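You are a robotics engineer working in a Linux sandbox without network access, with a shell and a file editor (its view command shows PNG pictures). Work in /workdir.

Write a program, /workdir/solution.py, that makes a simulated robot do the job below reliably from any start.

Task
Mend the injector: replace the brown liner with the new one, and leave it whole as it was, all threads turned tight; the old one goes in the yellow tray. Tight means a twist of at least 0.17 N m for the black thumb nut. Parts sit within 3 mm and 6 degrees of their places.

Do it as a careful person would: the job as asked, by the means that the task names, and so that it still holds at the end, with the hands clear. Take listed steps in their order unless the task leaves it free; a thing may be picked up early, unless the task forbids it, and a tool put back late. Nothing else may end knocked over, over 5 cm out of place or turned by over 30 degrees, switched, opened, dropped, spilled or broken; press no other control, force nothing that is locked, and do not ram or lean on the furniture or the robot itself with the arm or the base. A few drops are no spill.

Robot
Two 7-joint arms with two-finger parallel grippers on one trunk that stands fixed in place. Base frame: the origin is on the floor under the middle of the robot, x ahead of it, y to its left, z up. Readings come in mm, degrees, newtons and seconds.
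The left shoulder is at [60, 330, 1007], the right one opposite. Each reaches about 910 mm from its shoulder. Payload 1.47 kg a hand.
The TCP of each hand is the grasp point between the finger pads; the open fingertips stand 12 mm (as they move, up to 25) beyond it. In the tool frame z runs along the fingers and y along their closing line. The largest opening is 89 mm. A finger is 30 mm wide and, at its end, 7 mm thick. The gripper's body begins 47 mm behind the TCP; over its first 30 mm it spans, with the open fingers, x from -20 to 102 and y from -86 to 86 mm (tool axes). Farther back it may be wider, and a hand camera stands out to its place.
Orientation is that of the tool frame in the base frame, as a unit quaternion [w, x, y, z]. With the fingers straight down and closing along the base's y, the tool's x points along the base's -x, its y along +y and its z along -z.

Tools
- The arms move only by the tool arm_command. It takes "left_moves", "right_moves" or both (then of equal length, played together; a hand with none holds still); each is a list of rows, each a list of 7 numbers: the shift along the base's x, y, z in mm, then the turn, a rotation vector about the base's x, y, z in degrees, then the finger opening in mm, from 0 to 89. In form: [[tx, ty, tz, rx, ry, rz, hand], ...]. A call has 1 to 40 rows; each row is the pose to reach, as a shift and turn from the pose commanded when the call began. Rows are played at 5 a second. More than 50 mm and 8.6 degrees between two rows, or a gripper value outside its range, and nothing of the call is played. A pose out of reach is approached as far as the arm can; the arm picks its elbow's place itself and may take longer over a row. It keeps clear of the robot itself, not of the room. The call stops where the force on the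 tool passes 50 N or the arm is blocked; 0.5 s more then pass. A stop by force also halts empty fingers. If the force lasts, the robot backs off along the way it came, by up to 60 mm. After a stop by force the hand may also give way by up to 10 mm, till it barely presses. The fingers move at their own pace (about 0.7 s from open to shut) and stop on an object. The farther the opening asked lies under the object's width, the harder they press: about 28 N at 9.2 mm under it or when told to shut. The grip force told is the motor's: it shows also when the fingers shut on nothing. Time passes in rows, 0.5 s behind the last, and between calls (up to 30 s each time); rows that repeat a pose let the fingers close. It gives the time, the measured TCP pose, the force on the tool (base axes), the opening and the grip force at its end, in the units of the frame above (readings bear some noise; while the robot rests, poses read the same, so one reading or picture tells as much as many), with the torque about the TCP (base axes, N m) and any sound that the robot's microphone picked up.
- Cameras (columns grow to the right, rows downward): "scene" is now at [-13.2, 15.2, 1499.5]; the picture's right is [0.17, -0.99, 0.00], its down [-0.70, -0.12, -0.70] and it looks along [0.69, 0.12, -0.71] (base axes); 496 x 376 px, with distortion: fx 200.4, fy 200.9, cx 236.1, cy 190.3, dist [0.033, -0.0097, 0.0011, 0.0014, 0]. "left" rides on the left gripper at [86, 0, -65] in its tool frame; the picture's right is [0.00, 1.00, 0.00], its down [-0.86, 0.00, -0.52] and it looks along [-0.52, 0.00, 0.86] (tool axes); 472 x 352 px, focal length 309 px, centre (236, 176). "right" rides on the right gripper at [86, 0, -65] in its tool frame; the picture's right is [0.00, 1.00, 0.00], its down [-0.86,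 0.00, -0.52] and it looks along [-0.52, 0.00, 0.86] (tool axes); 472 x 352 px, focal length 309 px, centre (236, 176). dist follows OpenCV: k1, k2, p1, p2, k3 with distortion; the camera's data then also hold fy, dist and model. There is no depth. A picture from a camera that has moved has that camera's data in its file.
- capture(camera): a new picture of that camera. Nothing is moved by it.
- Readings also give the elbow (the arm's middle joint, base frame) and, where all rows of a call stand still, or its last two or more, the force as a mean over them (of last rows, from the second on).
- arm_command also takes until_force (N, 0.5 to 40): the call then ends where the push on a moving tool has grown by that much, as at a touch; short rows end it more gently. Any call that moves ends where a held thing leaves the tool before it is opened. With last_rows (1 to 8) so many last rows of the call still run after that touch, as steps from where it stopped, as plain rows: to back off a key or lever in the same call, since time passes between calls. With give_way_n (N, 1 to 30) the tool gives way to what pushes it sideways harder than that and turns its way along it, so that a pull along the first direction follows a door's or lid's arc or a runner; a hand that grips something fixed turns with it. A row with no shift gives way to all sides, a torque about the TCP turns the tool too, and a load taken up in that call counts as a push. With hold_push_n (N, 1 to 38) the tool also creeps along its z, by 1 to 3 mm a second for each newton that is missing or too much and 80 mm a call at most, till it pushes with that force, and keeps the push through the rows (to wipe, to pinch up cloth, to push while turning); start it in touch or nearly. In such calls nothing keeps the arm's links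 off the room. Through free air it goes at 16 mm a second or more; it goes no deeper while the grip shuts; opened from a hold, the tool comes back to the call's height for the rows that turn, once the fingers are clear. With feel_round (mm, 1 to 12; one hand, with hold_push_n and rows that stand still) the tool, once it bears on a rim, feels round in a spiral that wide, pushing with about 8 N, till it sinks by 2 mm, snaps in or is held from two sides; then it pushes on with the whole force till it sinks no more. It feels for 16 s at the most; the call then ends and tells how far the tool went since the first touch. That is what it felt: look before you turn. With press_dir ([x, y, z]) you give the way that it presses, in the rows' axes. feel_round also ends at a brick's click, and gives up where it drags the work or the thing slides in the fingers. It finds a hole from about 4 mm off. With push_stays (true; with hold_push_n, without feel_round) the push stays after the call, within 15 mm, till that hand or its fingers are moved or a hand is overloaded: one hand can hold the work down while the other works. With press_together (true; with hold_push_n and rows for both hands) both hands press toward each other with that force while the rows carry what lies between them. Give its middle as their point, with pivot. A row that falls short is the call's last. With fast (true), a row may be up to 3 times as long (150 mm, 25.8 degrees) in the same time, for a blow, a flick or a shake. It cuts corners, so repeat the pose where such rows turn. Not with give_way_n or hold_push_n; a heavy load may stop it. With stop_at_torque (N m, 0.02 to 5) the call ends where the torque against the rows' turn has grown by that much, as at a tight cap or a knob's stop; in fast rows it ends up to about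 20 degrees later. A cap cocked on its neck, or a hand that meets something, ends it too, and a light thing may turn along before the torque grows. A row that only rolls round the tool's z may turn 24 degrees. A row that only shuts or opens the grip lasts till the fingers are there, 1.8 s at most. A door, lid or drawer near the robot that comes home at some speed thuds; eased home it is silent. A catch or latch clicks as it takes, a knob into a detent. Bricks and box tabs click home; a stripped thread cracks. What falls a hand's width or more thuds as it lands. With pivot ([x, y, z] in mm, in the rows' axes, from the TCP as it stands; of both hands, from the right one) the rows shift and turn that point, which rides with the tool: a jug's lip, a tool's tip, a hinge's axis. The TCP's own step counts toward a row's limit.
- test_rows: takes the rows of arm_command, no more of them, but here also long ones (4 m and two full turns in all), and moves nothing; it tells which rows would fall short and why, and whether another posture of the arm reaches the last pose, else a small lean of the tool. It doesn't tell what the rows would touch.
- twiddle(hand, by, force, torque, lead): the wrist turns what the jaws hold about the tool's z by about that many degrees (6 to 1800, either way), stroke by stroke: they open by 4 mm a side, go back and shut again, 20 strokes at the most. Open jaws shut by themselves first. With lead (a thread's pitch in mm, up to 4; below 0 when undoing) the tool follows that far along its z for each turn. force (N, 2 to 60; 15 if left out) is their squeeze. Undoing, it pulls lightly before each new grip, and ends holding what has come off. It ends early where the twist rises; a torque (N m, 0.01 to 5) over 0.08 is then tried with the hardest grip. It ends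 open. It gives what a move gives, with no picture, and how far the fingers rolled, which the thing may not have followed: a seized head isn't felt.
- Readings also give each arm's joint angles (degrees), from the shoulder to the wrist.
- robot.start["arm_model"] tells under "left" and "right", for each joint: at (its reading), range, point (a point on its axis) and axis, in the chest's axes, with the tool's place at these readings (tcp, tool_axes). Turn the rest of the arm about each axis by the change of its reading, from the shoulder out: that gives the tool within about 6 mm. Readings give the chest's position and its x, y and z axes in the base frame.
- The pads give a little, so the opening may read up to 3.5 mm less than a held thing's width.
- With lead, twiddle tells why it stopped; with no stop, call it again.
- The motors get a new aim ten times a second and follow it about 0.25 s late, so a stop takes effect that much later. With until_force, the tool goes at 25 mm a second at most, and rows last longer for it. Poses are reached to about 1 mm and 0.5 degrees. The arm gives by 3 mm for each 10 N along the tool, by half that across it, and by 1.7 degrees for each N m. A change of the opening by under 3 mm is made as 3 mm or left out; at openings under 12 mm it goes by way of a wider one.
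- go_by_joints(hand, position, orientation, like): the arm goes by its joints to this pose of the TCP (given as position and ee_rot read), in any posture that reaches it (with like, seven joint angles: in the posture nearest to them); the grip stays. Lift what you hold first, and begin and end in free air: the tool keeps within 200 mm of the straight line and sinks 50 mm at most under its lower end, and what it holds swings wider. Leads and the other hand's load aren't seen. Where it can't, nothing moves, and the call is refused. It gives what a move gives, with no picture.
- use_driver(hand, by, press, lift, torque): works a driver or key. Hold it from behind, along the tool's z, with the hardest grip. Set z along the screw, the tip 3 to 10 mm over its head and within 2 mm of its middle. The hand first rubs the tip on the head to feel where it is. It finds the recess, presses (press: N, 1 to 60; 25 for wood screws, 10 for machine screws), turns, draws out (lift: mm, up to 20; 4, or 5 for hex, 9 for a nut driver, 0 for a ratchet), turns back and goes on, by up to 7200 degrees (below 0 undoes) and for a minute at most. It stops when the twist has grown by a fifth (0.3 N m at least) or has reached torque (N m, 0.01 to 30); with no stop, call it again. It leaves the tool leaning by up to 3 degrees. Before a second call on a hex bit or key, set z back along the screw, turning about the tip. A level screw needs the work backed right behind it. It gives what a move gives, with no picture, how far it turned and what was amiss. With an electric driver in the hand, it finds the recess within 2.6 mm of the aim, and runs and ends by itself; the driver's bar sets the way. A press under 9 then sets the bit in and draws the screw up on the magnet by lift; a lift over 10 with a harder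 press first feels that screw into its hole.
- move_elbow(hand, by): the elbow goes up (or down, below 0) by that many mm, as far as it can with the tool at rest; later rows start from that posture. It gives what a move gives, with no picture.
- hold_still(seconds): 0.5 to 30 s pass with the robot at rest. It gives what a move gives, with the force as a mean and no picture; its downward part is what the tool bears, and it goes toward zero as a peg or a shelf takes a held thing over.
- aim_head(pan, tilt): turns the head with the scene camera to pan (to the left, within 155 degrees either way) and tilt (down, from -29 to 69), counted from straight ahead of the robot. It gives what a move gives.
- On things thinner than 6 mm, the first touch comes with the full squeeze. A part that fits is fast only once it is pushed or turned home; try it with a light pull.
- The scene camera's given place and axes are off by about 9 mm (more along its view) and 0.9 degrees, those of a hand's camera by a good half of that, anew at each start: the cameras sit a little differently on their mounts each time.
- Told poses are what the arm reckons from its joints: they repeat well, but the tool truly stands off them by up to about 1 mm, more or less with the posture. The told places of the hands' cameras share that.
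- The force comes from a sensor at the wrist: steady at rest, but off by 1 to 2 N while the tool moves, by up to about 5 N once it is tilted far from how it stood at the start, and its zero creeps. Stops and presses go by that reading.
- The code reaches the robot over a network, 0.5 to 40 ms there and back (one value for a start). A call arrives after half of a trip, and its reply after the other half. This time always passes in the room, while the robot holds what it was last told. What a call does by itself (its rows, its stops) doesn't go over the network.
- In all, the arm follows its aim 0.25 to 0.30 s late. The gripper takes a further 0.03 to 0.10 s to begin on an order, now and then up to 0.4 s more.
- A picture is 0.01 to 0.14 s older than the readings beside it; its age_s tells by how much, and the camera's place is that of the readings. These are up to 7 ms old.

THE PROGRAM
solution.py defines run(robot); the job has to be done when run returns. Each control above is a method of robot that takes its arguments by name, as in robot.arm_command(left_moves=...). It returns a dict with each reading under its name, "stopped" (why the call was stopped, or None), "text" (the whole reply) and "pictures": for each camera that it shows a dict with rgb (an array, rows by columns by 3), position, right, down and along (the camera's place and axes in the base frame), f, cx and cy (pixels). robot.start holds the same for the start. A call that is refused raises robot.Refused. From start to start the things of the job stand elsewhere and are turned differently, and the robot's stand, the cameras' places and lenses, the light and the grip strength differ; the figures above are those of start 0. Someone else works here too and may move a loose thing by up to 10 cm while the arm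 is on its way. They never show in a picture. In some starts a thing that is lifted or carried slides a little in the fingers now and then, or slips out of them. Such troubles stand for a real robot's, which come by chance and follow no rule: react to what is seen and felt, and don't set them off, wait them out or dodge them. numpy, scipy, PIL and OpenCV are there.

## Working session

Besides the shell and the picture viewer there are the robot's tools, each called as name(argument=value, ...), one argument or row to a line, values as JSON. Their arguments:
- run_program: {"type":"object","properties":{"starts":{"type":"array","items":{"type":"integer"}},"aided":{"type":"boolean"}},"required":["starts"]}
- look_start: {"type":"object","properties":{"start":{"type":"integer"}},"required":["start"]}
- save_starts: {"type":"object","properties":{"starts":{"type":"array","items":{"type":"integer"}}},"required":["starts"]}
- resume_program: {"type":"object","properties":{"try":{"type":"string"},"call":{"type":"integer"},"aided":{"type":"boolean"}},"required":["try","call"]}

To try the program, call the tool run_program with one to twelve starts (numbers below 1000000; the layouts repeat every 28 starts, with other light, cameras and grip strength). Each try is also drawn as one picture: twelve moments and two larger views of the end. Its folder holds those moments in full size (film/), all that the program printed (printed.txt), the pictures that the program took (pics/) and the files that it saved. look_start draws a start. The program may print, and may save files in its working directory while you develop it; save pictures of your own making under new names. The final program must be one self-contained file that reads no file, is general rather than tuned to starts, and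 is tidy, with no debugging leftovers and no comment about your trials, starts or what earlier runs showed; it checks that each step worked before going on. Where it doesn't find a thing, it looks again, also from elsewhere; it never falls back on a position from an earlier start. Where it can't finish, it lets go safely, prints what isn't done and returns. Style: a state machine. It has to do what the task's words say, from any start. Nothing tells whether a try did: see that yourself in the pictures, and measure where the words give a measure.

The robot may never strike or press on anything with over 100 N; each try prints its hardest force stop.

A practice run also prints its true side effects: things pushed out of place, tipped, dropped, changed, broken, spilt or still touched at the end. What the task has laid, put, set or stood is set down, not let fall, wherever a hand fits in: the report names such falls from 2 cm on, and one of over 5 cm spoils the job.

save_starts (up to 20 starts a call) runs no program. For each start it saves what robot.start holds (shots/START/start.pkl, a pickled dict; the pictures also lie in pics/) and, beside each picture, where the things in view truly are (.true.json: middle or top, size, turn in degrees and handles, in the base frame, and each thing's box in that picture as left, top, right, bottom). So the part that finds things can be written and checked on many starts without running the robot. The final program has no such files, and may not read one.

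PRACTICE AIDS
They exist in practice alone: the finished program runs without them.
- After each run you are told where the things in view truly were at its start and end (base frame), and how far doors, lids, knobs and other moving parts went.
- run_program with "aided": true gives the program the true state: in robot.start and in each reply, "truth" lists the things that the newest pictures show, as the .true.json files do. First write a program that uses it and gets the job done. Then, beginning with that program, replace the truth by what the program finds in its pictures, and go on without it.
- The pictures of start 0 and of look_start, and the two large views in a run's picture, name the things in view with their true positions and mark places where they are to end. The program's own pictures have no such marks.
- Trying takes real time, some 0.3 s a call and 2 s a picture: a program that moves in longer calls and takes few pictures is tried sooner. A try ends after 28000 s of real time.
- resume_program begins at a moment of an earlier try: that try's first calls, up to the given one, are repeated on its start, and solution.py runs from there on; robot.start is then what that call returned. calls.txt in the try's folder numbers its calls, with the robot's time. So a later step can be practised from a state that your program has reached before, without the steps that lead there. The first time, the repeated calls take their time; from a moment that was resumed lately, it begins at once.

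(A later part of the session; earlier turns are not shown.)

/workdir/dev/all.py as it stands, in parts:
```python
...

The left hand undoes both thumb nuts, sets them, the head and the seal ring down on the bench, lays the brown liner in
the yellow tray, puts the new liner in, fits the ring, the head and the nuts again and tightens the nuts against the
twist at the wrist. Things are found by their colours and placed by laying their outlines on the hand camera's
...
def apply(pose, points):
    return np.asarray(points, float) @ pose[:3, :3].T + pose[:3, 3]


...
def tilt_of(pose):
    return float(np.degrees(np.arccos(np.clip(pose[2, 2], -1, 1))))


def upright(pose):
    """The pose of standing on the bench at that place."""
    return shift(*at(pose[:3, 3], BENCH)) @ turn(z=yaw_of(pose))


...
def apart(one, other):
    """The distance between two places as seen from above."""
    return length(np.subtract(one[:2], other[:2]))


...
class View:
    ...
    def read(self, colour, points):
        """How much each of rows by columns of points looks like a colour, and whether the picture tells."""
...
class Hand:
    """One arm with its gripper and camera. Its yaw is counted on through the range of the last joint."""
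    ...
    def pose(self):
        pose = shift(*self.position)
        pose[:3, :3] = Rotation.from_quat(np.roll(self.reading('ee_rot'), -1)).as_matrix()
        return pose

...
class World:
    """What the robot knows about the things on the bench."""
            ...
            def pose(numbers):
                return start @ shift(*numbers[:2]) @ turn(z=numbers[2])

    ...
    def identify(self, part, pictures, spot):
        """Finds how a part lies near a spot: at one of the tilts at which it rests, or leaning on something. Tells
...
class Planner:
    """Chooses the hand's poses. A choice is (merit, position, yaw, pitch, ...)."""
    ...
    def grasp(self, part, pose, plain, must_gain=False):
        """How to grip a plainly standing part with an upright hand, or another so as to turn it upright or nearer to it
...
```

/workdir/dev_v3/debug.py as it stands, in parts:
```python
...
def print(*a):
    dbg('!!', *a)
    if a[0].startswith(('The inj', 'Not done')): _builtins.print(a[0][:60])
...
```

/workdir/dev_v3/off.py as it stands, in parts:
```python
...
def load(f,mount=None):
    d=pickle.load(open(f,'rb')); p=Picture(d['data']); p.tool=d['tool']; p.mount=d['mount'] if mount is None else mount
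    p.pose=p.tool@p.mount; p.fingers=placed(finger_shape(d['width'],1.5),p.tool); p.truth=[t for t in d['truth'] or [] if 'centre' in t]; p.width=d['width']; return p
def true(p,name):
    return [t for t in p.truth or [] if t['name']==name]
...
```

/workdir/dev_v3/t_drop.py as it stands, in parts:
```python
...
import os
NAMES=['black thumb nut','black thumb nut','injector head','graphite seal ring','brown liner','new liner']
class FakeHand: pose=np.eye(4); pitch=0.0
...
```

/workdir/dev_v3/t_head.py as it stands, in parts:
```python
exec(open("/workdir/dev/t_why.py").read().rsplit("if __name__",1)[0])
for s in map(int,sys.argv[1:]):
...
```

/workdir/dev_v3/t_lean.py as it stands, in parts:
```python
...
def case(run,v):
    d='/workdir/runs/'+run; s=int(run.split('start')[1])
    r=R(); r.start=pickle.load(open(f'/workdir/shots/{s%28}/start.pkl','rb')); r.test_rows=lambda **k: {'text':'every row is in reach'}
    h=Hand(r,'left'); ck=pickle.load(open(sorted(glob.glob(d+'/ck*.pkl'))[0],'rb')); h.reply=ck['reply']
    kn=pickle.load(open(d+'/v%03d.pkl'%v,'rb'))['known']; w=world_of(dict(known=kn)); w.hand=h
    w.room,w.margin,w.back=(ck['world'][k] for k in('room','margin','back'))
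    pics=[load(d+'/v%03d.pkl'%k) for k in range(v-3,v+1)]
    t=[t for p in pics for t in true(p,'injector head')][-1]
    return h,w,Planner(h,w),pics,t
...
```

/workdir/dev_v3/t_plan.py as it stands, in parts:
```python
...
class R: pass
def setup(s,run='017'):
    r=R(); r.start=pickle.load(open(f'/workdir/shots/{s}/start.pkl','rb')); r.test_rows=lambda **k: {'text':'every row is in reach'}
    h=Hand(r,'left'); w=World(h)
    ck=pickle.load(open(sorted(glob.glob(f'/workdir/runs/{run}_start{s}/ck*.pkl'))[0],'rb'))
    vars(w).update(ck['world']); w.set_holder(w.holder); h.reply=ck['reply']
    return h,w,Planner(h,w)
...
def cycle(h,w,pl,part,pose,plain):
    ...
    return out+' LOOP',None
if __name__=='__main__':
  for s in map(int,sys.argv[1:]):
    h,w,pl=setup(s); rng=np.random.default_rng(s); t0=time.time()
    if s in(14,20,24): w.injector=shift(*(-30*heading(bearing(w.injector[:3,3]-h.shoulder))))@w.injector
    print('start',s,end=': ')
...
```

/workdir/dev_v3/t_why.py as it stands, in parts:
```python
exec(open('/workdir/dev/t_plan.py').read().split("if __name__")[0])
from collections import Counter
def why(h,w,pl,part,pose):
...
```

```bash
cd /workdir/dev; cat > t_case.py <<'EOF'
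exec(open('/workdir/dev/t_why.py').read().split("if __name__")[0].replace('''.split("if __name__")[0])''','',0)) if 0 else None
exec(open('/workdir/dev/t_plan.py').read().split("if __name__")[0])
src=open('/workdir/dev/t_why.py').read(); exec(src[src.index('def why'):src.index("if __name__=='__main__'")])
NAMES=['black thumb nut','black thumb nut','injector head','graphite seal ring','brown liner','new liner']
def case(run,s,v):
    r=R(); r.start=pickle.load(open(f'/workdir/shots/{s%28}/start.pkl','rb')); r.test_rows=lambda **k: {'text':'every row is in reach'}
    h=Hand(r,'left'); w=World(h); d=f'/workdir/runs/{run}_start{s}/'
    ck=pickle.load(open(sorted(glob.glob(d+'ck*.pkl'))[0],'rb')); vars(w).update(ck['world']); h.reply=ck['reply']
    k=pickle.load(open(d+f'v{v:03d}.pkl','rb'))['known']; w.injector,w.tray,w.holder=k['injector'],k['tray'],k['holder']
    for p,q in zip(w.parts,k['parts']): p.place,p.pose,p.thread=q
    ps=[load(d+f'v{j:03d}.pkl') for j in range(v-3,v+1)]
    return h,w,Planner(h,w),w.parts[k['part']],ps
if __name__=='__main__':
  for a in sys.argv[1:]:
    run,s,v=a.split(':'); h,w,pl,part,ps=case(run,int(s),int(v))
    ts=[t for p in ps for t in true(p,NAMES[w.parts.index(part)])]; t=min(ts,key=lambda t:min([apart(t['centre'],q.pose[:3,3]) if q.place=='bench' and q is not part else 99 for q in w.parts]+[60])*-1 if t['centre'][2]<800 else 0)
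    ok=w.identify(part,ps,np.array(t['centre'],float))
    print(a,part.name,'true',t['centre'],t['tilt'],'ident',ok,apply(part.pose,part.middle),round(tilt_of(part.pose)),'reach %.0f back %.0f'%(apart(part.pose[:3,3],h.shoulder),w.back))
    if tilt_of(part.pose)<6 and part is not w.old: part.pose,part.place=upright(part.pose),'bench'
    print('  ',pl.grasp(part,part.pose,part.place=='bench'))
    from collections import Counter
    print('  ',Counter((p,r) for y,p,r in why(h,w,pl,part,part.pose)).most_common(14))
    print('  ',cycle(h,w,pl,part,part.pose,part.place=='bench')[0])
EOF
sed -i 1d t_case.py; python3 t_case.py 031:1:36 031:4:22 031:8:20 031:26:19 031:17:99; grep -B3 -A3 "^\[21[3-9]" ../runs/031_start1/log.txt | grep "choice\|held\|test" | cut -c1-200
```

```text
031:1:36 the new liner true [569.0, 334.0, 753.0] 90 ident True [568.45 333.62 753.36] 90 reach 496 back 780
   None
   [((0, 'teal/finger@0'), 2), ((0, 'column/body@0'), 1), ((0, 'black/finger@0'), 1)]
    NOGRASP
031:4:22 the seal ring true [688.0, 1.0, 754.0] 180 ident True [687.39   1.55 753.83] 0 reach 708 back 730
   None
   [((0, 'back'), 9), ((-15, 'back'), 6), ((15, 'reach'), 6), ((30, 'reach'), 6), ((-60, 'reach'), 4), ((-45, 'reach'), 4), ((-30, 'reach'), 4), ((-15, 'reach'), 4), ((-30, 'back'), 4), ((15, 'back'), 3), ((-45, 'column/body@0'), 3), ((-60, 'back'), 2), ((-45, 'back'), 2), ((-60, 'column/body@0'), 2)]
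    NOGRASP
031:8:20 the second thumb nut true [651.0, 311.0, 763.0] 90 ident True [650.9  310.59 762.65] 89 reach 581 back 794
   None
   [((-60, 'grey/body@0'), 1), ((-45, 'grey/body@0'), 1), ((-30, 'grey/body@0'), 1), ((-15, 'white/finger@0'), 1), ((0, 'white/finger@0'), 1), ((15, 'white/finger@0'), 1), ((30, 'reach'), 1)]
    NOGRASP
031:26:19 the first thumb nut true [578.0, 362.0, 760.0] 180 ident True [578.21 362.19 753.56] 0 reach 519 back 784
   None
   [((-15, 'white/finger@0'), 16), ((15, 'white/finger@0'), 9), ((-60, 'white/finger@0'), 8), ((-30, 'white/finger@0'), 8), ((0, 'white/finger@0'), 8), ((-45, 'white/finger@0'), 6), ((30, 'white/finger@0'), 6), ((15, 'grey/body@0'), 5), ((0, 'grey/body@0'), 4), ((-45, 'grey/body@0'), 4), ((30, 'column/body@0'), 3), ((0, 'steel/body@0'), 2), ((15, 'column/body@0'), 2), ((-30, 'grey/body@0'), 2)]
    NOGRASP
031:17:99 the brown liner true [603.0, 37.0, 753.0] 90 ident True [602.95  37.14 753.6 ] 90 reach 613 back 764
   None
   [((0, 'teal/finger@0'), 2), ((0, 'grey/body@0'), 2)]
    NOGRASP
[213 447s v36] choice [577.6 358.  775.6] 249.46 0.0 0.0 False
[214 453s v36] choice [577.6 358.  775.6] 249.46 0.0 0.0 False
[218 466s v36] held [-0.1  0.5 22.9] 5.9 0.0 False
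[219 467s v36] choice [531.5 103.8 776.1] 111.39 0.0
[219 467s v36] choice [530.2  71.3 776.1] 108.15 0.0
[219 467s v36] choice [539.   76.3 776.1] 130.65 0.0
[219 467s v36] choice [520.1  70.  776.1] 85.65 0.0
[219 467s v36] choice [545.3  84.3 776.1] 153.15 0.0
[219 467s v36] choice [490.5 133.9 776.1] 90.94 0.0
[219 467s v36] choice [500.4 136.1 776.1] 113.44 0.0
[219 467s v36] choice [479.6 183.9 776.1] 293.44 0.0
[219 467s v36] choice [538.1 404.5 776.1] 231.66 0.0
[219 467s v36] choice [505.9 363.5 776.1] 51.66 0.0
[219 467s v36] choice [509.   41.4 776.1] 60.08 0.0
[219 467s v36] choice [501.4  48.1 776.1] 37.58 0.0
[219 467s v36] choice [496.9  57.2 776.1] 15.08 0.0
[219 467s v36] choice [558.1 473.7 776.1] 260.93 0.0
[219 467s v36] choice [507.6 108.8 776.1] 132.35 0.0
[219 467s v36] choice [498.9 103.5 776.1] 109.85 0.0
[219 467s v36] choice [488.8 102.  776.1] 87.35 0.0
[219 467s v36] choice [479.  104.4 776.1] 64.85 0.0
[219 467s v36] choice [470.8 110.4 776.1] 42.35 0.0
[219 467s v36] choice [465.5 119.1 776.1] 19.85 0.0
[219 467s v36] choice [481.1 152.5 776.1] 289.85 0.0
[219 467s v36] choice [706.3 103.1 776.1] 72.84 0.0
[219 467s v36] choice [527.4 441.5 776.1] 258.04 0.0
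[219 467s v36] choice [500.5 430.7 776.1] 325.54 0.0
[219 467s v36] choice [543.8 430.2 776.1] 213.04 0.0
[219 467s v36] choice [536.7 437.5 776.1] 235.54 0.0
[219 467s v36] choice [507.3 394.5 776.1] 55.54 0.0
[219 467s v36] choice [498.7 376.6 776.1] 250.43 0.0
[219 467s v36] choice [488.6 378.  776.1] 272.93 0.0
[219 467s v36] choice [478.8 375.5 776.1] 295.43 0.0
[219 467s v36] choice [507.4 371.4 776.1] 227.93 0.0
[219 467s v36] choice [472.6 332.6 776.1] 47.93 0.0
[219 467s v36] choice [512.9  83.6 776.1] 151.46 0.0
[219 467s v36] choice [506.4  75.8 776.1] 128.96 0.0
[219 467s v36] choice [497.4  71.  776.1] 106.46 0.0
[219 467s v36] choice [487.3  70.1 776.1] 83.96 0.0
[219 467s v36] choice [477.6  73.1 776.1] 61.46 0.0
[219 467s v36] choice [482.6 121.  776.1] 286.46 0.0
[219 467s v36] choice [469.8  79.6 776.1] 38.96 0.0
[219 467s v36] choice [465.   88.6 776.1] 16.46 0.0
[219 467s v36] choice [566.2 503.  776.1] 241.88 0.0
[219 467s v36] choice [556.5 505.9 776.1] 264.38 0.0
[219 467s v36] choice [574.1 496.6 776.1] 219.38 0.0
[219 467s v36] choice [541.8 457.  776.1] 61.88 0.0
[219 467s v36] choice [461.5 198.2 776.1] 97.59 0.0
[219 467s v36] choice [454.5 249.8 776.1] 277.59 0.0
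[219 467s v36] choice [452.6 281.5 776.1] 281.97 0.0
[219 467s v36] choice [469.4 168.6 776.1] 115.89 0.0
[219 467s v36] choice [459.6 166.  776.1] 93.39 0.0
[219 467s v36] choice [446.6 215.4 776.1] 295.89 0.0
[219 467s v36] choice [449.5 167.4 776.1] 70.89 0.0
[219 467s v36] choice [456.4 218.  776.1] 273.39 0.0
[219 467s v36] choice [515.8 387.3 776.1] 187.15 0.0
[219 467s v36] choice [512.6 396.9 776.1] 209.65 0.0
[219 467s v36] choice [506.  404.6 776.1] 232.15 0.0
[219 467s v36] choice [496.9 409.1 776.1] 254.65 0.0
[219 467s v36] choice [486.7 409.8 776.1] 277.15 0.0
[219 467s v36] choice [474.  363.4 776.1] 52.15 0.0
[219 467s v36] choice [535.3 470.4 776.1] 239.32 0.0
[219 467s v36] choice [547.8 444.3 776.1] 171.82 0.0
[219 467s v36] choice [525.7 473.8 776.1] 261.82 0.0
[219 467s v36] choice [547.2 454.5 776.1] 194.32 0.0
[219 467s v36] choice [544.4 434.7 776.1] 149.32 0.0
[219 467s v36] choice [515.5 473.2 776.1] 284.32 0.0
[219 467s v36] choice [506.4 468.8 776.1] 306.82 0.0
[219 467s v36] choice [542.8 463.6 776.1] 216.82 0.0
[219 467s v36] choice [499.6 461.3 776.1] 329.32 0.0
[219 467s v36] choice [518.3 422.2 776.1] 81.82 0.0
[219 467s v36] choice [537.6 427.2 776.1] 126.82 0.0
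[219 467s v36] choice [508.7 425.6 776.1] 59.32 0.0
[219 467s v36] choice [528.5 422.8 776.1] 104.32 0.0
[219 467s v36] choice [512.2  50.3 776.1] 148.27 0.0
[219 467s v36] choice [515.7  59.9 776.1] 170.77 0.0
[219 467s v36] choice [505.3  42.9 776.1] 125.77 0.0
[219 467s v36] choice [511.1  79.3 776.1] 215.77 0.0
[219 467s v36] choice [496.   38.6 776.1] 103.27 0.0
[219 467s v36] choice [484.   89.4 776.1] 283.27 0.0
[219 467s v36] choice [485.9  38.3 776.1] 80.77 0.0
[219 467s v36] choice [503.7  86.2 776.1] 238.27 0.0
[219 467s v36] choice [476.3  41.8 776.1] 58.27 0.0
[219 467s v36] choice [468.9  48.7 776.1] 35.77 0.0
[219 467s v36] choice [464.6  58.  776.1] 13.27 0.0
[219 467s v36] choice [460.7 313.9 776.1] 263.98 0.0
[219 467s v36] choice [455.3 262.1 776.1] 83.98 0.0
[219 467s v36] choice [467.7 135.8 776.1] 111.88 0.0
[219 467s v36] choice [448.3 184.2 776.1] 291.88 0.0
[219 467s v36] choice [457.8 133.9 776.1] 89.38 0.0
[219 467s v36] choice [447.8 136.  776.1] 66.88 0.0
[219 467s v36] choice [610.6 520.6 776.1] 199.08 0.0
[219 467s v36] choice [605.5 529.3 776.1] 221.58 0.0
[219 467s v36] choice [597.4 535.5 776.1] 244.08 0.0
[219 467s v36] choice [587.5 538.  776.1] 266.58 0.0
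[219 467s v36] choice [562.5 523.4 776.1] 334.08 0.0
[219 467s v36] choice [612.  510.5 776.1] 176.58 0.0
[219 467s v36] choice [609.5 500.6 776.1] 154.08 0.0
[219 467s v36] choice [584.5 486.  776.1] 86.58 0.0
[219 467s v36] choice [574.6 488.5 776.1] 64.08 0.0
[219 467s v36] choice [637.8 529.  776.1] 220.56 0.0
[219 467s v36] choice [642.8 520.1 776.1] 198.06 0.0
[219 467s v36] choice [594.8 523.8 776.1] 333.06 0.0
[219 467s v36] choice [644.  510.  776.1] 175.56 0.0
[219 467s v36] choice [578.4 521.  776.1] 200.22 0.0
[219 467s v36] choice [573.1 529.7 776.1] 222.72 0.0
[219 467s v36] choice [564.9 535.7 776.1] 245.22 0.0
[219 467s v36] choice [580.  511.  776.1] 177.72 0.0
[219 467s v36] choice [555.  538.  776.1] 267.72 0.0
[219 467s v36] choice [577.7 501.1 776.1] 155.22 0.0
[219 467s v36] choice [545.  536.4 776.1] 290.22 0.0
[219 467s v36] choice [571.7 492.9 776.1] 132.72 0.0
[219 467s v36] choice [536.3 531.1 776.1] 312.72 0.0
[219 467s v36] choice [563.  487.6 776.1] 110.22 0.0
[219 467s v36] choice [530.3 522.9 776.1] 335.22 0.0
[219 467s v36] choice [553.  486.  776.1] 87.72 0.0
[219 467s v36] choice [543.1 488.3 776.1] 65.22 0.0
[219 467s v36] choice [458.6 346.  776.1] 268.56 0.0
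[219 467s v36] choice [468.5 343.8 776.1] 246.06 0.0
[219 467s v36] choice [447.5 296.2 776.1] 66.06 0.0
[219 467s v36] choice [457.4 294.  776.1] 88.56 0.0
[219 467s v36] choice [466.1 103.2 776.1] 108.1 0.0
[219 467s v36] choice [449.9 152.8 776.1] 288.1 0.0
[219 467s v36] choice [456.  102.  776.1] 85.6 0.0
[219 467s v36] choice [446.2 104.7 776.1] 63.1 0.0
[219 467s v36] choice [515.5 421.1 776.1] 191.3 0.0
[219 467s v36] choice [511.6 430.5 776.1] 213.8 0.0
[219 467s v36] choice [504.4 437.7 776.1] 236.3 0.0
[219 467s v36] choice [515.6 411.  776.1] 168.8 0.0
[219 467s v36] choice [495.  441.6 776.1] 258.8 0.0
[219 467s v36] choice [484.9 441.5 776.1] 281.3 0.0
[219 467s v36] choice [504.5 394.4 776.1] 123.8 0.0
[219 467s v36] choice [475.5 437.6 776.1] 303.8 0.0
[219 467s v36] choice [468.3 430.4 776.1] 326.3 0.0
[219 467s v36] choice [495.1 390.5 776.1] 101.3 0.0
[219 467s v36] choice [475.6 394.3 776.1] 56.3 0.0
[219 467s v36] choice [511.9  46.1 776.1] 212.79 0.0
[219 467s v36] choice [504.8  53.4 776.1] 235.29 0.0
[219 467s v36] choice [495.5  57.5 776.1] 257.79 0.0
[219 467s v36] choice [484.5   6.5 776.1] 77.79 0.0
[219 467s v36] choice [515.6  36.7 776.1] 190.29 0.0
[219 467s v36] choice [475.2  10.6 776.1] 55.29 0.0
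[219 467s v36] choice [468.1  17.9 776.1] 32.79 0.0
[219 467s v36] choice [464.4  27.3 776.1] 10.29 0.0
[219 467s v36] choice [546.8 488.1 776.1] 197.98 0.0
[219 467s v36] choice [541.8 496.9 776.1] 220.48 0.0
[219 467s v36] choice [533.8 503.2 776.1] 242.98 0.0
[219 467s v36] choice [548.  478.  776.1] 175.48 0.0
[219 467s v36] choice [524.  506.  776.1] 265.48 0.0
[219 467s v36] choice [545.2 468.2 776.1] 152.98 0.0
[219 467s v36] choice [513.9 504.8 776.1] 287.98 0.0
[219 467s v36] choice [538.9 460.2 776.1] 130.48 0.0
[219 467s v36] choice [505.1 499.8 776.1] 310.48 0.0
[219 467s v36] choice [530.1 455.2 776.1] 107.98 0.0
[219 467s v36] choice [498.8 491.8 776.1] 332.98 0.0
[219 467s v36] choice [520.  454.  776.1] 85.48 0.0
[219 467s v36] choice [510.2 456.8 776.1] 62.98 0.0
[219 467s v36] choice [674.9 519.7 776.1] 197.14 0.0
[219 467s v36] choice [626.9 524.1 776.1] 332.14 0.0
[219 467s v36] choice [675.9 509.6 776.1] 174.64 0.0
[219 467s v36] choice [673.1 499.9 776.1] 152.14 0.0
[219 467s v36] choice [466.6 376.6 776.1] 250.66 0.0
[219 467s v36] choice [456.5 378.  776.1] 273.16 0.0
[219 467s v36] choice [446.7 375.5 776.1] 295.66 0.0
[219 467s v36] choice [449.4 327.4 776.1] 70.66 0.0
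[219 467s v36] choice [610.1 553.9 776.1] 202.13 0.0
[219 467s v36] choice [604.5 562.3 776.1] 224.63 0.0
[219 467s v36] choice [596.1 568.  776.1] 247.13 0.0
[219 467s v36] choice [612.1 543.9 776.1] 179.63 0.0
[219 467s v36] choice [586.1 570.1 776.1] 269.63 0.0
[219 467s v36] choice [610.  533.9 776.1] 157.13 0.0
[219 467s v36] choice [576.1 568.1 776.1] 292.13 0.0
[219 467s v36] choice [604.3 525.5 776.1] 134.63 0.0
[219 467s v36] choice [567.7 562.5 776.1] 314.63 0.0
[219 467s v36] choice [595.9 519.9 776.1] 112.13 0.0
[219 467s v36] choice [562.  554.1 776.1] 337.13 0.0
[219 467s v36] choice [585.9 517.9 776.1] 89.63 0.0
[219 467s v36] choice [575.9 520.  776.1] 67.13 0.0
[219 467s v36] choice [464.6  70.8 776.1] 104.56 0.0
[219 467s v36] choice [451.4 121.2 776.1] 284.56 0.0
[219 467s v36] choice [454.4  70.2 776.1] 82.06 0.0
[219 467s v36] choice [444.8  73.5 776.1] 59.56 0.0
[219 467s v36] choice [461.6 121.8 776.1] 262.06 0.0
[219 467s v36] choice [642.3 553.4 776.1] 200.98 0.0
[219 467s v36] choice [636.9 562.  776.1] 223.48 0.0
[219 467s v36] choice [628.6 567.8 776.1] 245.98 0.0
[219 467s v36] choice [644.  543.3 776.1] 178.48 0.0
[219 467s v36] choice [618.7 570.  776.1] 268.48 0.0
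[219 467s v36] choice [641.8 533.4 776.1] 155.98 0.0
[219 467s v36] choice [608.6 568.3 776.1] 290.98 0.0
[219 467s v36] choice [636.  525.1 776.1] 133.48 0.0
[219 467s v36] choice [600.  562.9 776.1] 313.48 0.0
[219 467s v36] choice [627.4 519.7 776.1] 110.98 0.0
[219 467s v36] choice [594.2 554.6 776.1] 335.98 0.0
[219 467s v36] choice [617.3 518.  776.1] 88.48 0.0
[219 467s v36] choice [607.4 520.2 776.1] 65.98 0.0
[219 467s v36] choice [577.9 554.4 776.1] 203.41 0.0
[219 467s v36] choice [572.1 562.7 776.1] 225.91 0.0
[219 467s v36] choice [563.6 568.2 776.1] 248.41 0.0
[219 467s v36] choice [580.1 544.5 776.1] 180.91 0.0
[219 467s v36] choice [553.5 570.1 776.1] 270.91 0.0
[219 467s v36] choice [578.2 534.4 776.1] 158.41 0.0
[219 467s v36] choice [543.6 567.9 776.1] 293.41 0.0
[219 467s v36] choice [572.7 525.9 776.1] 135.91 0.0
[219 467s v36] choice [535.3 562.1 776.1] 315.91 0.0
[219 467s v36] choice [564.4 520.1 776.1] 113.41 0.0
[219 467s v36] choice [529.8 553.6 776.1] 338.41 0.0
[219 467s v36] choice [554.5 517.9 776.1] 90.91 0.0
[219 467s v36] choice [544.4 519.8 776.1] 68.41 0.0
[219 467s v36] choice [709.3 473.6 776.1] 280.22 0.0
[219 467s v36] choice [515.1 454.9 776.1] 195.34 0.0
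[219 467s v36] choice [510.6 464.  776.1] 217.84 0.0
[219 467s v36] choice [502.9 470.7 776.1] 240.34 0.0
[219 467s v36] choice [515.9 444.8 776.1] 172.84 0.0
[219 467s v36] choice [493.2 473.9 776.1] 262.84 0.0
[219 467s v36] choice [512.7 435.1 776.1] 150.34 0.0
[219 467s v36] choice [483.1 473.1 776.1] 285.34 0.0
[219 467s v36] choice [506.  427.4 776.1] 127.84 0.0
[219 467s v36] choice [474.  468.6 776.1] 307.84 0.0
[219 467s v36] choice [496.9 422.9 776.1] 105.34 0.0
[219 467s v36] choice [467.3 460.9 776.1] 330.34 0.0
[219 467s v36] choice [486.8 422.1 776.1] 82.84 0.0
[219 467s v36] choice [477.1 425.3 776.1] 60.34 0.0
[219 467s v36] choice [546.2 521.6 776.1] 201.49 0.0
[219 467s v36] choice [540.7 530.1 776.1] 223.99 0.0
[219 467s v36] choice [532.4 535.9 776.1] 246.49 0.0
[219 467s v36] choice [548.1 511.6 776.1] 178.99 0.0
[219 467s v36] choice [522.4 538.1 776.1] 268.99 0.0
[219 467s v36] choice [545.9 501.6 776.1] 156.49 0.0
[219 467s v36] choice [512.4 536.2 776.1] 291.49 0.0
[219 467s v36] choice [540.1 493.3 776.1] 133.99 0.0
[219 467s v36] choice [503.9 530.7 776.1] 313.99 0.0
[219 467s v36] choice [531.6 487.8 776.1] 111.49 0.0
[219 467s v36] choice [498.1 522.4 776.1] 336.49 0.0
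[219 467s v36] choice [521.6 485.9 776.1] 88.99 0.0
[219 467s v36] choice [511.6 488.1 776.1] 66.49 0.0
[219 467s v36] choice [464.6 409.2 776.1] 255.22 0.0
[219 467s v36] choice [454.5 409.8 776.1] 277.72 0.0
[219 467s v36] choice [451.4 358.8 776.1] 75.22 0.0
[219 467s v36] choice [463.1  38.5 776.1] 101.26 0.0
[219 467s v36] choice [452.9  89.5 776.1] 281.26 0.0
[219 467s v36] choice [453.   38.4 776.1] 78.76 0.0
[219 467s v36] choice [463.   89.6 776.1] 258.76 0.0
[219 467s v36] choice [674.6 537.  776.1] 286.3 0.0
[219 467s v36] choice [665.6 532.3 776.1] 308.8 0.0
[219 467s v36] choice [659.1 524.5 776.1] 331.3 0.0
[219 467s v36] choice [689.4 487.  776.1] 106.3 0.0
[219 467s v36] choice [661.  567.6 776.1] 244.93 0.0
[219 467s v36] choice [676.  542.9 776.1] 177.43 0.0
[219 467s v36] choice [651.1 570.  776.1] 267.43 0.0
[219 467s v36] choice [674.5 552.9 776.1] 199.93 0.0
[219 467s v36] choice [641.1 568.5 776.1] 289.93 0.0
[219 467s v36] choice [632.4 563.2 776.1] 312.43 0.0
< truncated lines 274-398 >
...0
[219 467s v36] choice [636.9 558.  776.1] 136.28 0.0
[219 467s v36] choice [599.1 594.  776.1] 316.28 0.0
[219 467s v36] choice [628.5 552.2 776.1] 113.78 0.0
[219 467s v36] choice [593.7 585.4 776.1] 338.78 0.0
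[219 467s v36] choice [618.6 550.  776.1] 91.28 0.0
[219 467s v36] choice [608.6 551.7 776.1] 68.78 0.0
[219 467s v36] choice [707.  537.1 776.1] 285.55 0.0
[219 467s v36] choice [697.9 532.5 776.1] 308.05 0.0
[219 467s v36] choice [710.9 486.1 776.1] 83.05 0.0
[219 467s v36] choice [701.2 489.3 776.1] 60.55 0.0
[219 467s v36] choice [ 573.1 -145.7  776.1] 137.18 0.0
[219 467s v36] choice [513.3 555.6 776.1] 206.45 0.0
[219 467s v36] choice [507.1 563.7 776.1] 228.95 0.0
[219 467s v36] choice [498.3 568.7 776.1] 251.45 0.0
[219 467s v36] choice [516.  545.8 776.1] 183.95 0.0
[219 467s v36] choice [488.2 570.  776.1] 273.95 0.0
[219 467s v36] choice [514.7 535.7 776.1] 161.45 0.0
[219 467s v36] choice [478.4 567.3 776.1] 296.45 0.0
[219 467s v36] choice [509.7 526.9 776.1] 138.95 0.0
[219 467s v36] choice [470.3 561.1 776.1] 318.95 0.0
[219 467s v36] choice [501.6 520.7 776.1] 116.45 0.0
[219 467s v36] choice [465.3 552.3 776.1] 341.45 0.0
[219 467s v36] choice [491.8 518.  776.1] 93.95 0.0
[219 467s v36] choice [481.7 519.3 776.1] 71.45 0.0
[219 467s v36] choice [469.1 -55.6 776.1] 115.23 0.0
[219 467s v36] choice [466.8  -7.5 776.1] 250.23 0.0
[219 467s v36] choice [459.3 -58.  776.1] 92.73 0.0
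[219 467s v36] choice [456.7  -6.  776.1] 272.73 0.0
[219 467s v36] choice [449.2 -56.5 776.1] 70.23 0.0
[219 467s v36] choice [468.7 503.8 776.1] 245.64 0.0
[219 467s v36] choice [458.8 506.  776.1] 268.14 0.0
[219 467s v36] choice [448.8 504.4 776.1] 290.64 0.0
[219 467s v36] choice [467.2 455.6 776.1] 110.64 0.0
[219 467s v36] choice [457.2 454.  776.1] 88.14 0.0
[219 467s v36] choice [447.3 456.2 776.1] 65.64 0.0
[219 467s v36] choice [ 508.5 -114.3  776.1] 135.28 0.0
[219 467s v36] choice [ 514.1 -105.8  776.1] 157.78 0.0
[219 467s v36] choice [516.1 -95.8 776.1] 180.28 0.0
[219 467s v36] choice [514.  -85.9 776.1] 202.78 0.0
[219 467s v36] choice [ 500.1 -120.   776.1] 112.78 0.0
[219 467s v36] choice [508.3 -77.5 776.1] 225.28 0.0
[219 467s v36] choice [499.8 -71.9 776.1] 247.78 0.0
[219 467s v36] choice [ 490.2 -122.1  776.1] 90.28 0.0
[219 467s v36] choice [489.8 -69.9 776.1] 270.28 0.0
[219 467s v36] choice [ 480.2 -120.1  776.1] 67.78 0.0
[219 467s v36] choice [ 471.7 -114.5  776.1] 45.28 0.0
[219 467s v36] choice [ 466.  -106.1  776.1] 22.78 0.0
[219 467s v36] choice [463.9 -96.2 776.1] 0.28 0.0
[219 467s v36] choice [659.9 600.1 776.1] 247.63 0.0
[219 467s v36] choice [676.1 576.1 776.1] 180.13 0.0
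[219 467s v36] choice [649.9 602.1 776.1] 270.13 0.0
[219 467s v36] choice [639.9 600.  776.1] 292.63 0.0
[219 467s v36] choice [631.5 594.4 776.1] 315.13 0.0
[219 467s v36] choice [674.  586.1 776.1] 202.63 0.0
[219 467s v36] choice [660.1 552.  776.1] 112.63 0.0
[219 467s v36] choice [668.4 594.5 776.1] 225.13 0.0
[219 467s v36] choice [625.9 585.9 776.1] 337.63 0.0
[219 467s v36] choice [650.1 549.9 776.1] 90.13 0.0
[219 467s v36] choice [674.1 566.1 776.1] 157.63 0.0
[219 467s v36] choice [640.1 551.9 776.1] 67.63 0.0
[219 467s v36] choice [668.5 557.6 776.1] 135.13 0.0
[219 467s v36] choice [ 540.5 -146.3  776.1] 135.26 0.0
[219 467s v36] choice [ 546.1 -137.8  776.1] 157.76 0.0
[219 467s v36] choice [ 548.1 -127.8  776.1] 180.26 0.0
[219 467s v36] choice [ 546.  -117.9  776.1] 202.76 0.0
[219 467s v36] choice [ 532.1 -152.   776.1] 112.76 0.0
[219 467s v36] choice [ 522.2 -154.1  776.1] 90.26 0.0
[219 467s v36] choice [ 521.8 -101.9  776.1] 270.26 0.0
[219 467s v36] choice [ 498.  -138.1  776.1] 22.76 0.0
[219 467s v36] choice [ 495.9 -128.2  776.1] 0.26 0.0
[219 467s v36] choice [468.1 -88.  776.1] 112.8 0.0
[219 467s v36] choice [467.8 -39.9 776.1] 247.8 0.0
[219 467s v36] choice [458.2 -90.1 776.1] 90.3 0.0
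[219 467s v36] choice [457.8 -37.9 776.1] 270.3 0.0
[219 467s v36] choice [448.2 -88.1 776.1] 67.8 0.0
[219 467s v36] choice [467.1 536.4 776.1] 249.56 0.0
[219 467s v36] choice [457.  538.  776.1] 272.06 0.0
[219 467s v36] choice [447.1 535.7 776.1] 294.56 0.0
[219 467s v36] choice [468.9 488.3 776.1] 114.56 0.0
[219 467s v36] choice [459.  486.  776.1] 92.06 0.0
[219 467s v36] choice [448.9 487.6 776.1] 69.56 0.0
[219 467s v36] choice [512.6 589.  776.1] 209.76 0.0
[219 467s v36] choice [505.9 596.6 776.1] 232.26 0.0
[219 467s v36] choice [496.8 601.1 776.1] 254.76 0.0
[219 467s v36] choice [515.8 579.3 776.1] 187.26 0.0
[219 467s v36] choice [486.7 601.8 776.1] 277.26 0.0
[219 467s v36] choice [515.1 569.2 776.1] 164.76 0.0
[219 467s v36] choice [477.  598.6 776.1] 299.76 0.0
[219 467s v36] choice [510.6 560.1 776.1] 142.26 0.0
[219 467s v36] choice [469.4 591.9 776.1] 322.26 0.0
[219 467s v36] choice [503.  553.4 776.1] 119.76 0.0
[219 467s v36] choice [464.9 582.8 776.1] 344.76 0.0
[219 467s v36] choice [493.3 550.2 776.1] 97.26 0.0
[219 467s v36] choice [483.2 550.9 776.1] 74.76 0.0
[219 467s v36] choice [705.9 568.8 776.1] 288.11 0.0
[219 467s v36] choice [697.  563.8 776.1] 310.61 0.0
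[219 467s v36] choice [712.  518.  776.1] 85.61 0.0
[219 467s v36] choice [609.  620.2 776.1] 207.85 0.0
[219 467s v36] choice [602.6 628.1 776.1] 230.35 0.0
[219 467s v36] choice [593.6 632.9 776.1] 252.85 0.0
[219 467s v36] choice [611.9 610.5 776.1] 185.35 0.0
[219 467s v36] choice [583.5 633.9 776.1] 275.35 0.0
[219 467s v36] choice [610.9 600.4 776.1] 162.85 0.0
[219 467s v36] choice [573.8 631.  776.1] 297.85 0.0
[219 467s v36] choice [606.1 591.4 776.1] 140.35 0.0
[219 467s v36] choice [565.9 624.6 776.1] 320.35 0.0
[219 467s v36] choice [598.2 585.  776.1] 117.85 0.0
[219 467s v36] choice [561.1 615.6 776.1] 342.85 0.0
[219 467s v36] choice [588.5 582.1 776.1] 95.35 0.0
[219 467s v36] choice [578.4 583.1 776.1] 72.85 0.0
[219 467s v36] choice [576.7 620.8 776.1] 209.36 0.0
[219 467s v36] choice [570.1 628.5 776.1] 231.86 0.0
[219 467s v36] choice [561.  633.1 776.1] 254.36 0.0
[219 467s v36] choice [579.9 611.1 776.1] 186.86 0.0
[219 467s v36] choice [550.9 633.9 776.1] 276.86 0.0
[219 467s v36] choice [579.1 601.  776.1] 164.36 0.0
[219 467s v36] choice [541.2 630.7 776.1] 299.36 0.0
[219 467s v36] choice [574.5 591.9 776.1] 141.86 0.0
[219 467s v36] choice [533.5 624.1 776.1] 321.86 0.0
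[219 467s v36] choice [566.8 585.3 776.1] 119.36 0.0
[219 467s v36] choice [528.9 615.  776.1] 344.36 0.0
[219 467s v36] choice [557.1 582.1 776.1] 96.86 0.0
[219 467s v36] choice [547.  582.9 776.1] 74.36 0.0
[219 467s v36] choice [682.4 602.1 776.1] 269.07 0.0
[219 467s v36] choice [672.4 600.2 776.1] 291.57 0.0
[219 467s v36] choice [663.9 594.7 776.1] 314.07 0.0
[219 467s v36] choice [658.1 586.3 776.1] 336.57 0.0
[219 467s v36] choice [681.6 549.9 776.1] 89.07 0.0
[219 467s v36] choice [671.7 552.1 776.1] 66.57 0.0
[219 467s v36] choice [544.3 621.5 776.1] 211.03 0.0
[219 467s v36] choice [537.5 629.  776.1] 233.53 0.0
[219 467s v36] choice [528.3 633.3 776.1] 256.03 0.0
[219 467s v36] choice [547.8 611.9 776.1] 188.53 0.0
[219 467s v36] choice [518.1 633.8 776.1] 278.53 0.0
[219 467s v36] choice [547.3 601.7 776.1] 166.03 0.0
[219 467s v36] choice [508.5 630.3 776.1] 301.03 0.0
[219 467s v36] choice [543.  592.5 776.1] 143.53 0.0
[219 467s v36] choice [501.  623.5 776.1] 323.53 0.0
[219 467s v36] choice [535.5 585.7 776.1] 121.03 0.0
[219 467s v36] choice [496.7 614.3 776.1] 346.03 0.0
[219 467s v36] choice [525.9 582.2 776.1] 98.53 0.0
[219 467s v36] choice [515.7 582.7 776.1] 76.03 0.0
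[219 467s v36] choice [ 507.9 -147.   776.1] 133.21 0.0
[219 467s v36] choice [ 513.8 -138.7  776.1] 155.71 0.0
[219 467s v36] choice [ 516.  -128.8  776.1] 178.21 0.0
[219 467s v36] choice [ 514.4 -118.8  776.1] 200.71 0.0
[219 467s v36] choice [ 499.2 -152.4  776.1] 110.71 0.0
[219 467s v36] choice [ 509.  -110.1  776.1] 223.21 0.0
[219 467s v36] choice [ 500.7 -104.2  776.1] 245.71 0.0
[219 467s v36] choice [ 489.2 -154.   776.1] 88.21 0.0
[219 467s v36] choice [ 490.8 -102.   776.1] 268.21 0.0
[219 467s v36] choice [ 479.3 -151.8  776.1] 65.71 0.0
[219 467s v36] choice [ 471.  -145.9  776.1] 43.21 0.0
[219 467s v36] choice [ 465.6 -137.2  776.1] 20.71 0.0
[219 467s v36] choice [ 464.  -127.2  776.1] -1.79 0.0
[219 467s v36] choice [ 467.2 -120.4  776.1] 110.57 0.0
[219 467s v36] choice [468.7 -72.3 776.1] 245.57 0.0
[219 467s v36] choice [ 457.2 -122.   776.1] 88.07 0.0
[219 467s v36] choice [458.8 -70.  776.1] 268.07 0.0
[219 467s v36] choice [ 447.3 -119.7  776.1] 65.57 0.0
[219 467s v36] choice [465.5 569.  776.1] 253.25 0.0
[219 467s v36] choice [455.4 569.9 776.1] 275.75 0.0
[219 467s v36] choice [460.6 518.1 776.1] 95.75 0.0
[219 467s v36] choice [450.5 519.  776.1] 73.25 0.0
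[219 467s v36] choice [511.9 622.2 776.1] 212.87 0.0
[219 467s v36] choice [504.8 629.5 776.1] 235.37 0.0
[219 467s v36] choice [495.4 633.5 776.1] 257.87 0.0
[219 467s v36] choice [515.6 612.7 776.1] 190.37 0.0
[219 467s v36] choice [485.3 633.6 776.1] 280.37 0.0
[219 467s v36] choice [515.5 602.6 776.1] 167.87 0.0
[219 467s v36] choice [475.8 629.9 776.1] 302.87 0.0
[219 467s v36] choice [511.5 593.2 776.1] 145.37 0.0
[219 467s v36] choice [468.5 622.8 776.1] 325.37 0.0
[219 467s v36] choice [504.2 586.1 776.1] 122.87 0.0
[219 467s v36] choice [464.5 613.4 776.1] 347.87 0.0
[219 467s v36] choice [494.7 582.4 776.1] 100.37 0.0
[219 467s v36] choice [484.6 582.5 776.1] 77.87 0.0
[219 467s v36] choice [641.3 619.6 776.1] 206.47 0.0
[219 467s v36] choice [635.1 627.7 776.1] 228.97 0.0
[219 467s v36] choice [626.2 632.7 776.1] 251.47 0.0
[219 467s v36] choice [644.  609.8 776.1] 183.97 0.0
[219 467s v36] choice [616.2 634.  776.1] 273.97 0.0
[219 467s v36] choice [642.7 599.8 776.1] 161.47 0.0
[219 467s v36] choice [606.4 631.3 776.1] 296.47 0.0
[219 467s v36] choice [637.7 590.9 776.1] 138.97 0.0
[219 467s v36] choice [598.3 625.1 776.1] 318.97 0.0
[219 467s v36] choice [629.6 584.7 776.1] 116.47 0.0
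[219 467s v36] choice [593.3 616.2 776.1] 341.47 0.0
[219 467s v36] choice [619.8 582.  776.1] 93.97 0.0
[219 467s v36] choice [609.8 583.3 776.1] 71.47 0.0
[219 467s v36] choice [ 546.3 -150.7  776.1] 200.83 0.0
[219 467s v36] choice [ 540.9 -142.1  776.1] 223.33 0.0
[219 467s v36] choice [ 548.  -160.7  776.1] 178.33 0.0
[219 467s v36] choice [ 532.6 -136.2  776.1] 245.83 0.0
[219 467s v36] choice [ 522.7 -134.   776.1] 268.33 0.0
[219 467s v36] choice [ 545.8 -170.6  776.1] 155.83 0.0
[219 467s v36] choice [ 521.3 -186.   776.1] 88.33 0.0
[219 467s v36] choice [ 539.9 -178.9  776.1] 133.33 0.0
[219 467s v36] choice [ 511.4 -183.8  776.1] 65.83 0.0
[219 467s v36] choice [ 531.3 -184.3  776.1] 110.83 0.0
[219 467s v36] choice [ 503.1 -177.9  776.1] 43.33 0.0
[219 467s v36] choice [ 497.7 -169.3  776.1] 20.83 0.0
[219 467s v36] choice [ 496.  -159.3  776.1] -1.67 0.0
[219 467s v36] choice [464.  601.4 776.1] 256.71 0.0
[219 467s v36] choice [453.8 601.7 776.1] 279.21 0.0
[219 467s v36] choice [462.2 550.3 776.1] 99.21 0.0
[219 467s v36] choice [452.  550.6 776.1] 76.71 0.0
[219 467s v36] choice [ 466.3 -152.7  776.1] 108.5 0.0
[219 467s v36] choice [ 469.6 -104.7  776.1] 243.5 0.0
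[219 467s v36] choice [ 456.2 -154.   776.1] 86.0 0.0
[219 467s v36] choice [ 459.8 -102.   776.1] 266.0 0.0
[219 467s v36] choice [ 446.4 -151.3  776.1] 63.5 0.0
[219 467s v36] choice [676.  609.3 776.1] 182.72 0.0
[219 467s v36] choice [648.7 634.  776.1] 272.72 0.0
[219 467s v36] choice [638.9 631.6 776.1] 295.22 0.0
[219 467s v36] choice [630.7 625.5 776.1] 317.72 0.0
[219 467s v36] choice [661.1 584.4 776.1] 115.22 0.0
[219 467s v36] choice [674.5 599.2 776.1] 160.22 0.0
[219 467s v36] choice [625.5 616.8 776.1] 340.22 0.0
[219 467s v36] choice [673.6 619.1 776.1] 205.22 0.0
[219 467s v36] choice [651.3 582.  776.1] 92.72 0.0
[219 467s v36] choice [669.3 590.5 776.1] 137.72 0.0
[219 467s v36] choice [ 507.2 -179.6  776.1] 131.28 0.0
[219 467s v36] choice [ 513.4 -171.5  776.1] 153.78 0.0
[219 467s v36] choice [ 516.  -161.7  776.1] 176.28 0.0
[219 467s v36] choice [ 514.7 -151.6  776.1] 198.78 0.0
[219 467s v36] choice [ 498.4 -184.7  776.1] 108.78 0.0
[219 467s v36] choice [ 509.6 -142.8  776.1] 221.28 0.0
[219 467s v36] choice [ 501.5 -136.6  776.1] 243.78 0.0
[219 467s v36] choice [ 488.3 -186.   776.1] 86.28 0.0
[219 467s v36] choice [ 491.7 -134.   776.1] 266.28 0.0
[219 467s v36] choice [ 478.5 -183.4  776.1] 63.78 0.0
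[219 467s v36] choice [ 470.4 -177.2  776.1] 41.28 0.0
[219 467s v36] choice [ 465.3 -168.4  776.1] 18.78 0.0
[219 467s v36] choice [ 464.  -158.3  776.1] -3.72 0.0
[219 467s v36] choice [462.5 633.7 776.1] 259.92 0.0
[219 467s v36] choice [452.4 633.4 776.1] 282.42 0.0
[219 467s v36] choice [463.6 582.6 776.1] 102.42 0.0
[219 467s v36] choice [453.5 582.3 776.1] 79.92 0.0
[219 467s v36] choice [579.7 644.4 776.1] 189.6 0.0
[219 467s v36] choice [579.4 634.2 776.1] 167.1 0.0
[219 467s v36] choice [528.6 645.8 776.1] 347.1 0.0
[219 467s v36] choice [663.1 625.9 776.1] 316.58 0.0
[219 467s v36] choice [547.5 645.2 776.1] 191.35 0.0
[219 467s v36] choice [547.6 635.  776.1] 168.85 0.0
[219 467s v36] choice [496.4 645.  776.1] 348.85 0.0
[219 467s v36] choice [608.4 653.3 776.1] 210.5 0.0
[219 467s v36] choice [611.8 643.7 776.1] 188.0 0.0
[219 467s v36] choice [611.2 633.5 776.1] 165.5 0.0
[219 467s v36] choice [560.8 646.5 776.1] 345.5 0.0
[219 467s v36] choice [515.4 646.  776.1] 193.28 0.0
[219 467s v36] choice [515.7 635.9 776.1] 170.78 0.0
[219 467s v36] choice [464.3 644.1 776.1] 350.78 0.0
[219 467s v36] choice [ 465.5 -185.   776.1] 106.6 0.0
[219 467s v36] choice [ 460.6 -134.1  776.1] 264.1 0.0
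[219 467s v36] choice [ 455.4 -185.9  776.1] 84.1 0.0
[219 467s v36] choice [ 514.9 -184.3  776.1] 196.99 0.0
[219 467s v36] choice [ 510.1 -175.4  776.1] 219.49 0.0
[219 467s v36] choice [ 502.2 -169.   776.1] 241.99 0.0
[219 467s v36] choice [ 515.9 -194.5  776.1] 174.49 0.0
[219 467s v36] choice [ 492.5 -166.1  776.1] 264.49 0.0
[219 467s v36] choice [ 477.8 -215.   776.1] 61.99 0.0
[219 467s v36] choice [ 513.  -204.2  776.1] 151.99 0.0
[219 467s v36] choice [ 487.5 -217.9  776.1] 84.49 0.0
[219 467s v36] choice [ 506.6 -212.1  776.1] 129.49 0.0
[219 467s v36] choice [ 497.7 -216.9  776.1] 106.99 0.0
[219 467s v36] choice [ 469.9 -208.6  776.1] 39.49 0.0
[219 467s v36] choice [ 465.1 -199.7  776.1] 16.99 0.0
[219 467s v36] choice [ 464.1 -189.5  776.1] -5.51 0.0
[219 467s v36] choice [643.1 632.9 776.1] 164.05 0.0
[219 467s v36] choice [592.9 647.1 776.1] 344.05 0.0
[219 467s v36] choice [ 464.7 -217.2  776.1] 104.84 0.0
[219 467s v36] choice [ 471.1 -169.5  776.1] 239.84 0.0
[219 467s v36] choice [ 461.4 -166.2  776.1] 262.34 0.0
[219 467s v36] choice [ 454.6 -217.8  776.1] 82.34 0.0
[219 467s v36] choice [ 444.9 -214.5  776.1] 59.84 0.0
[219 467s v36] choice [ 462.2 -198.3  776.1] 260.71 0.0
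[219 467s v36] choice [ 453.8 -249.7  776.1] 80.71 0.0
[219 467s v36] choice [ 464.  -249.4  776.1] 103.21 0.0
```

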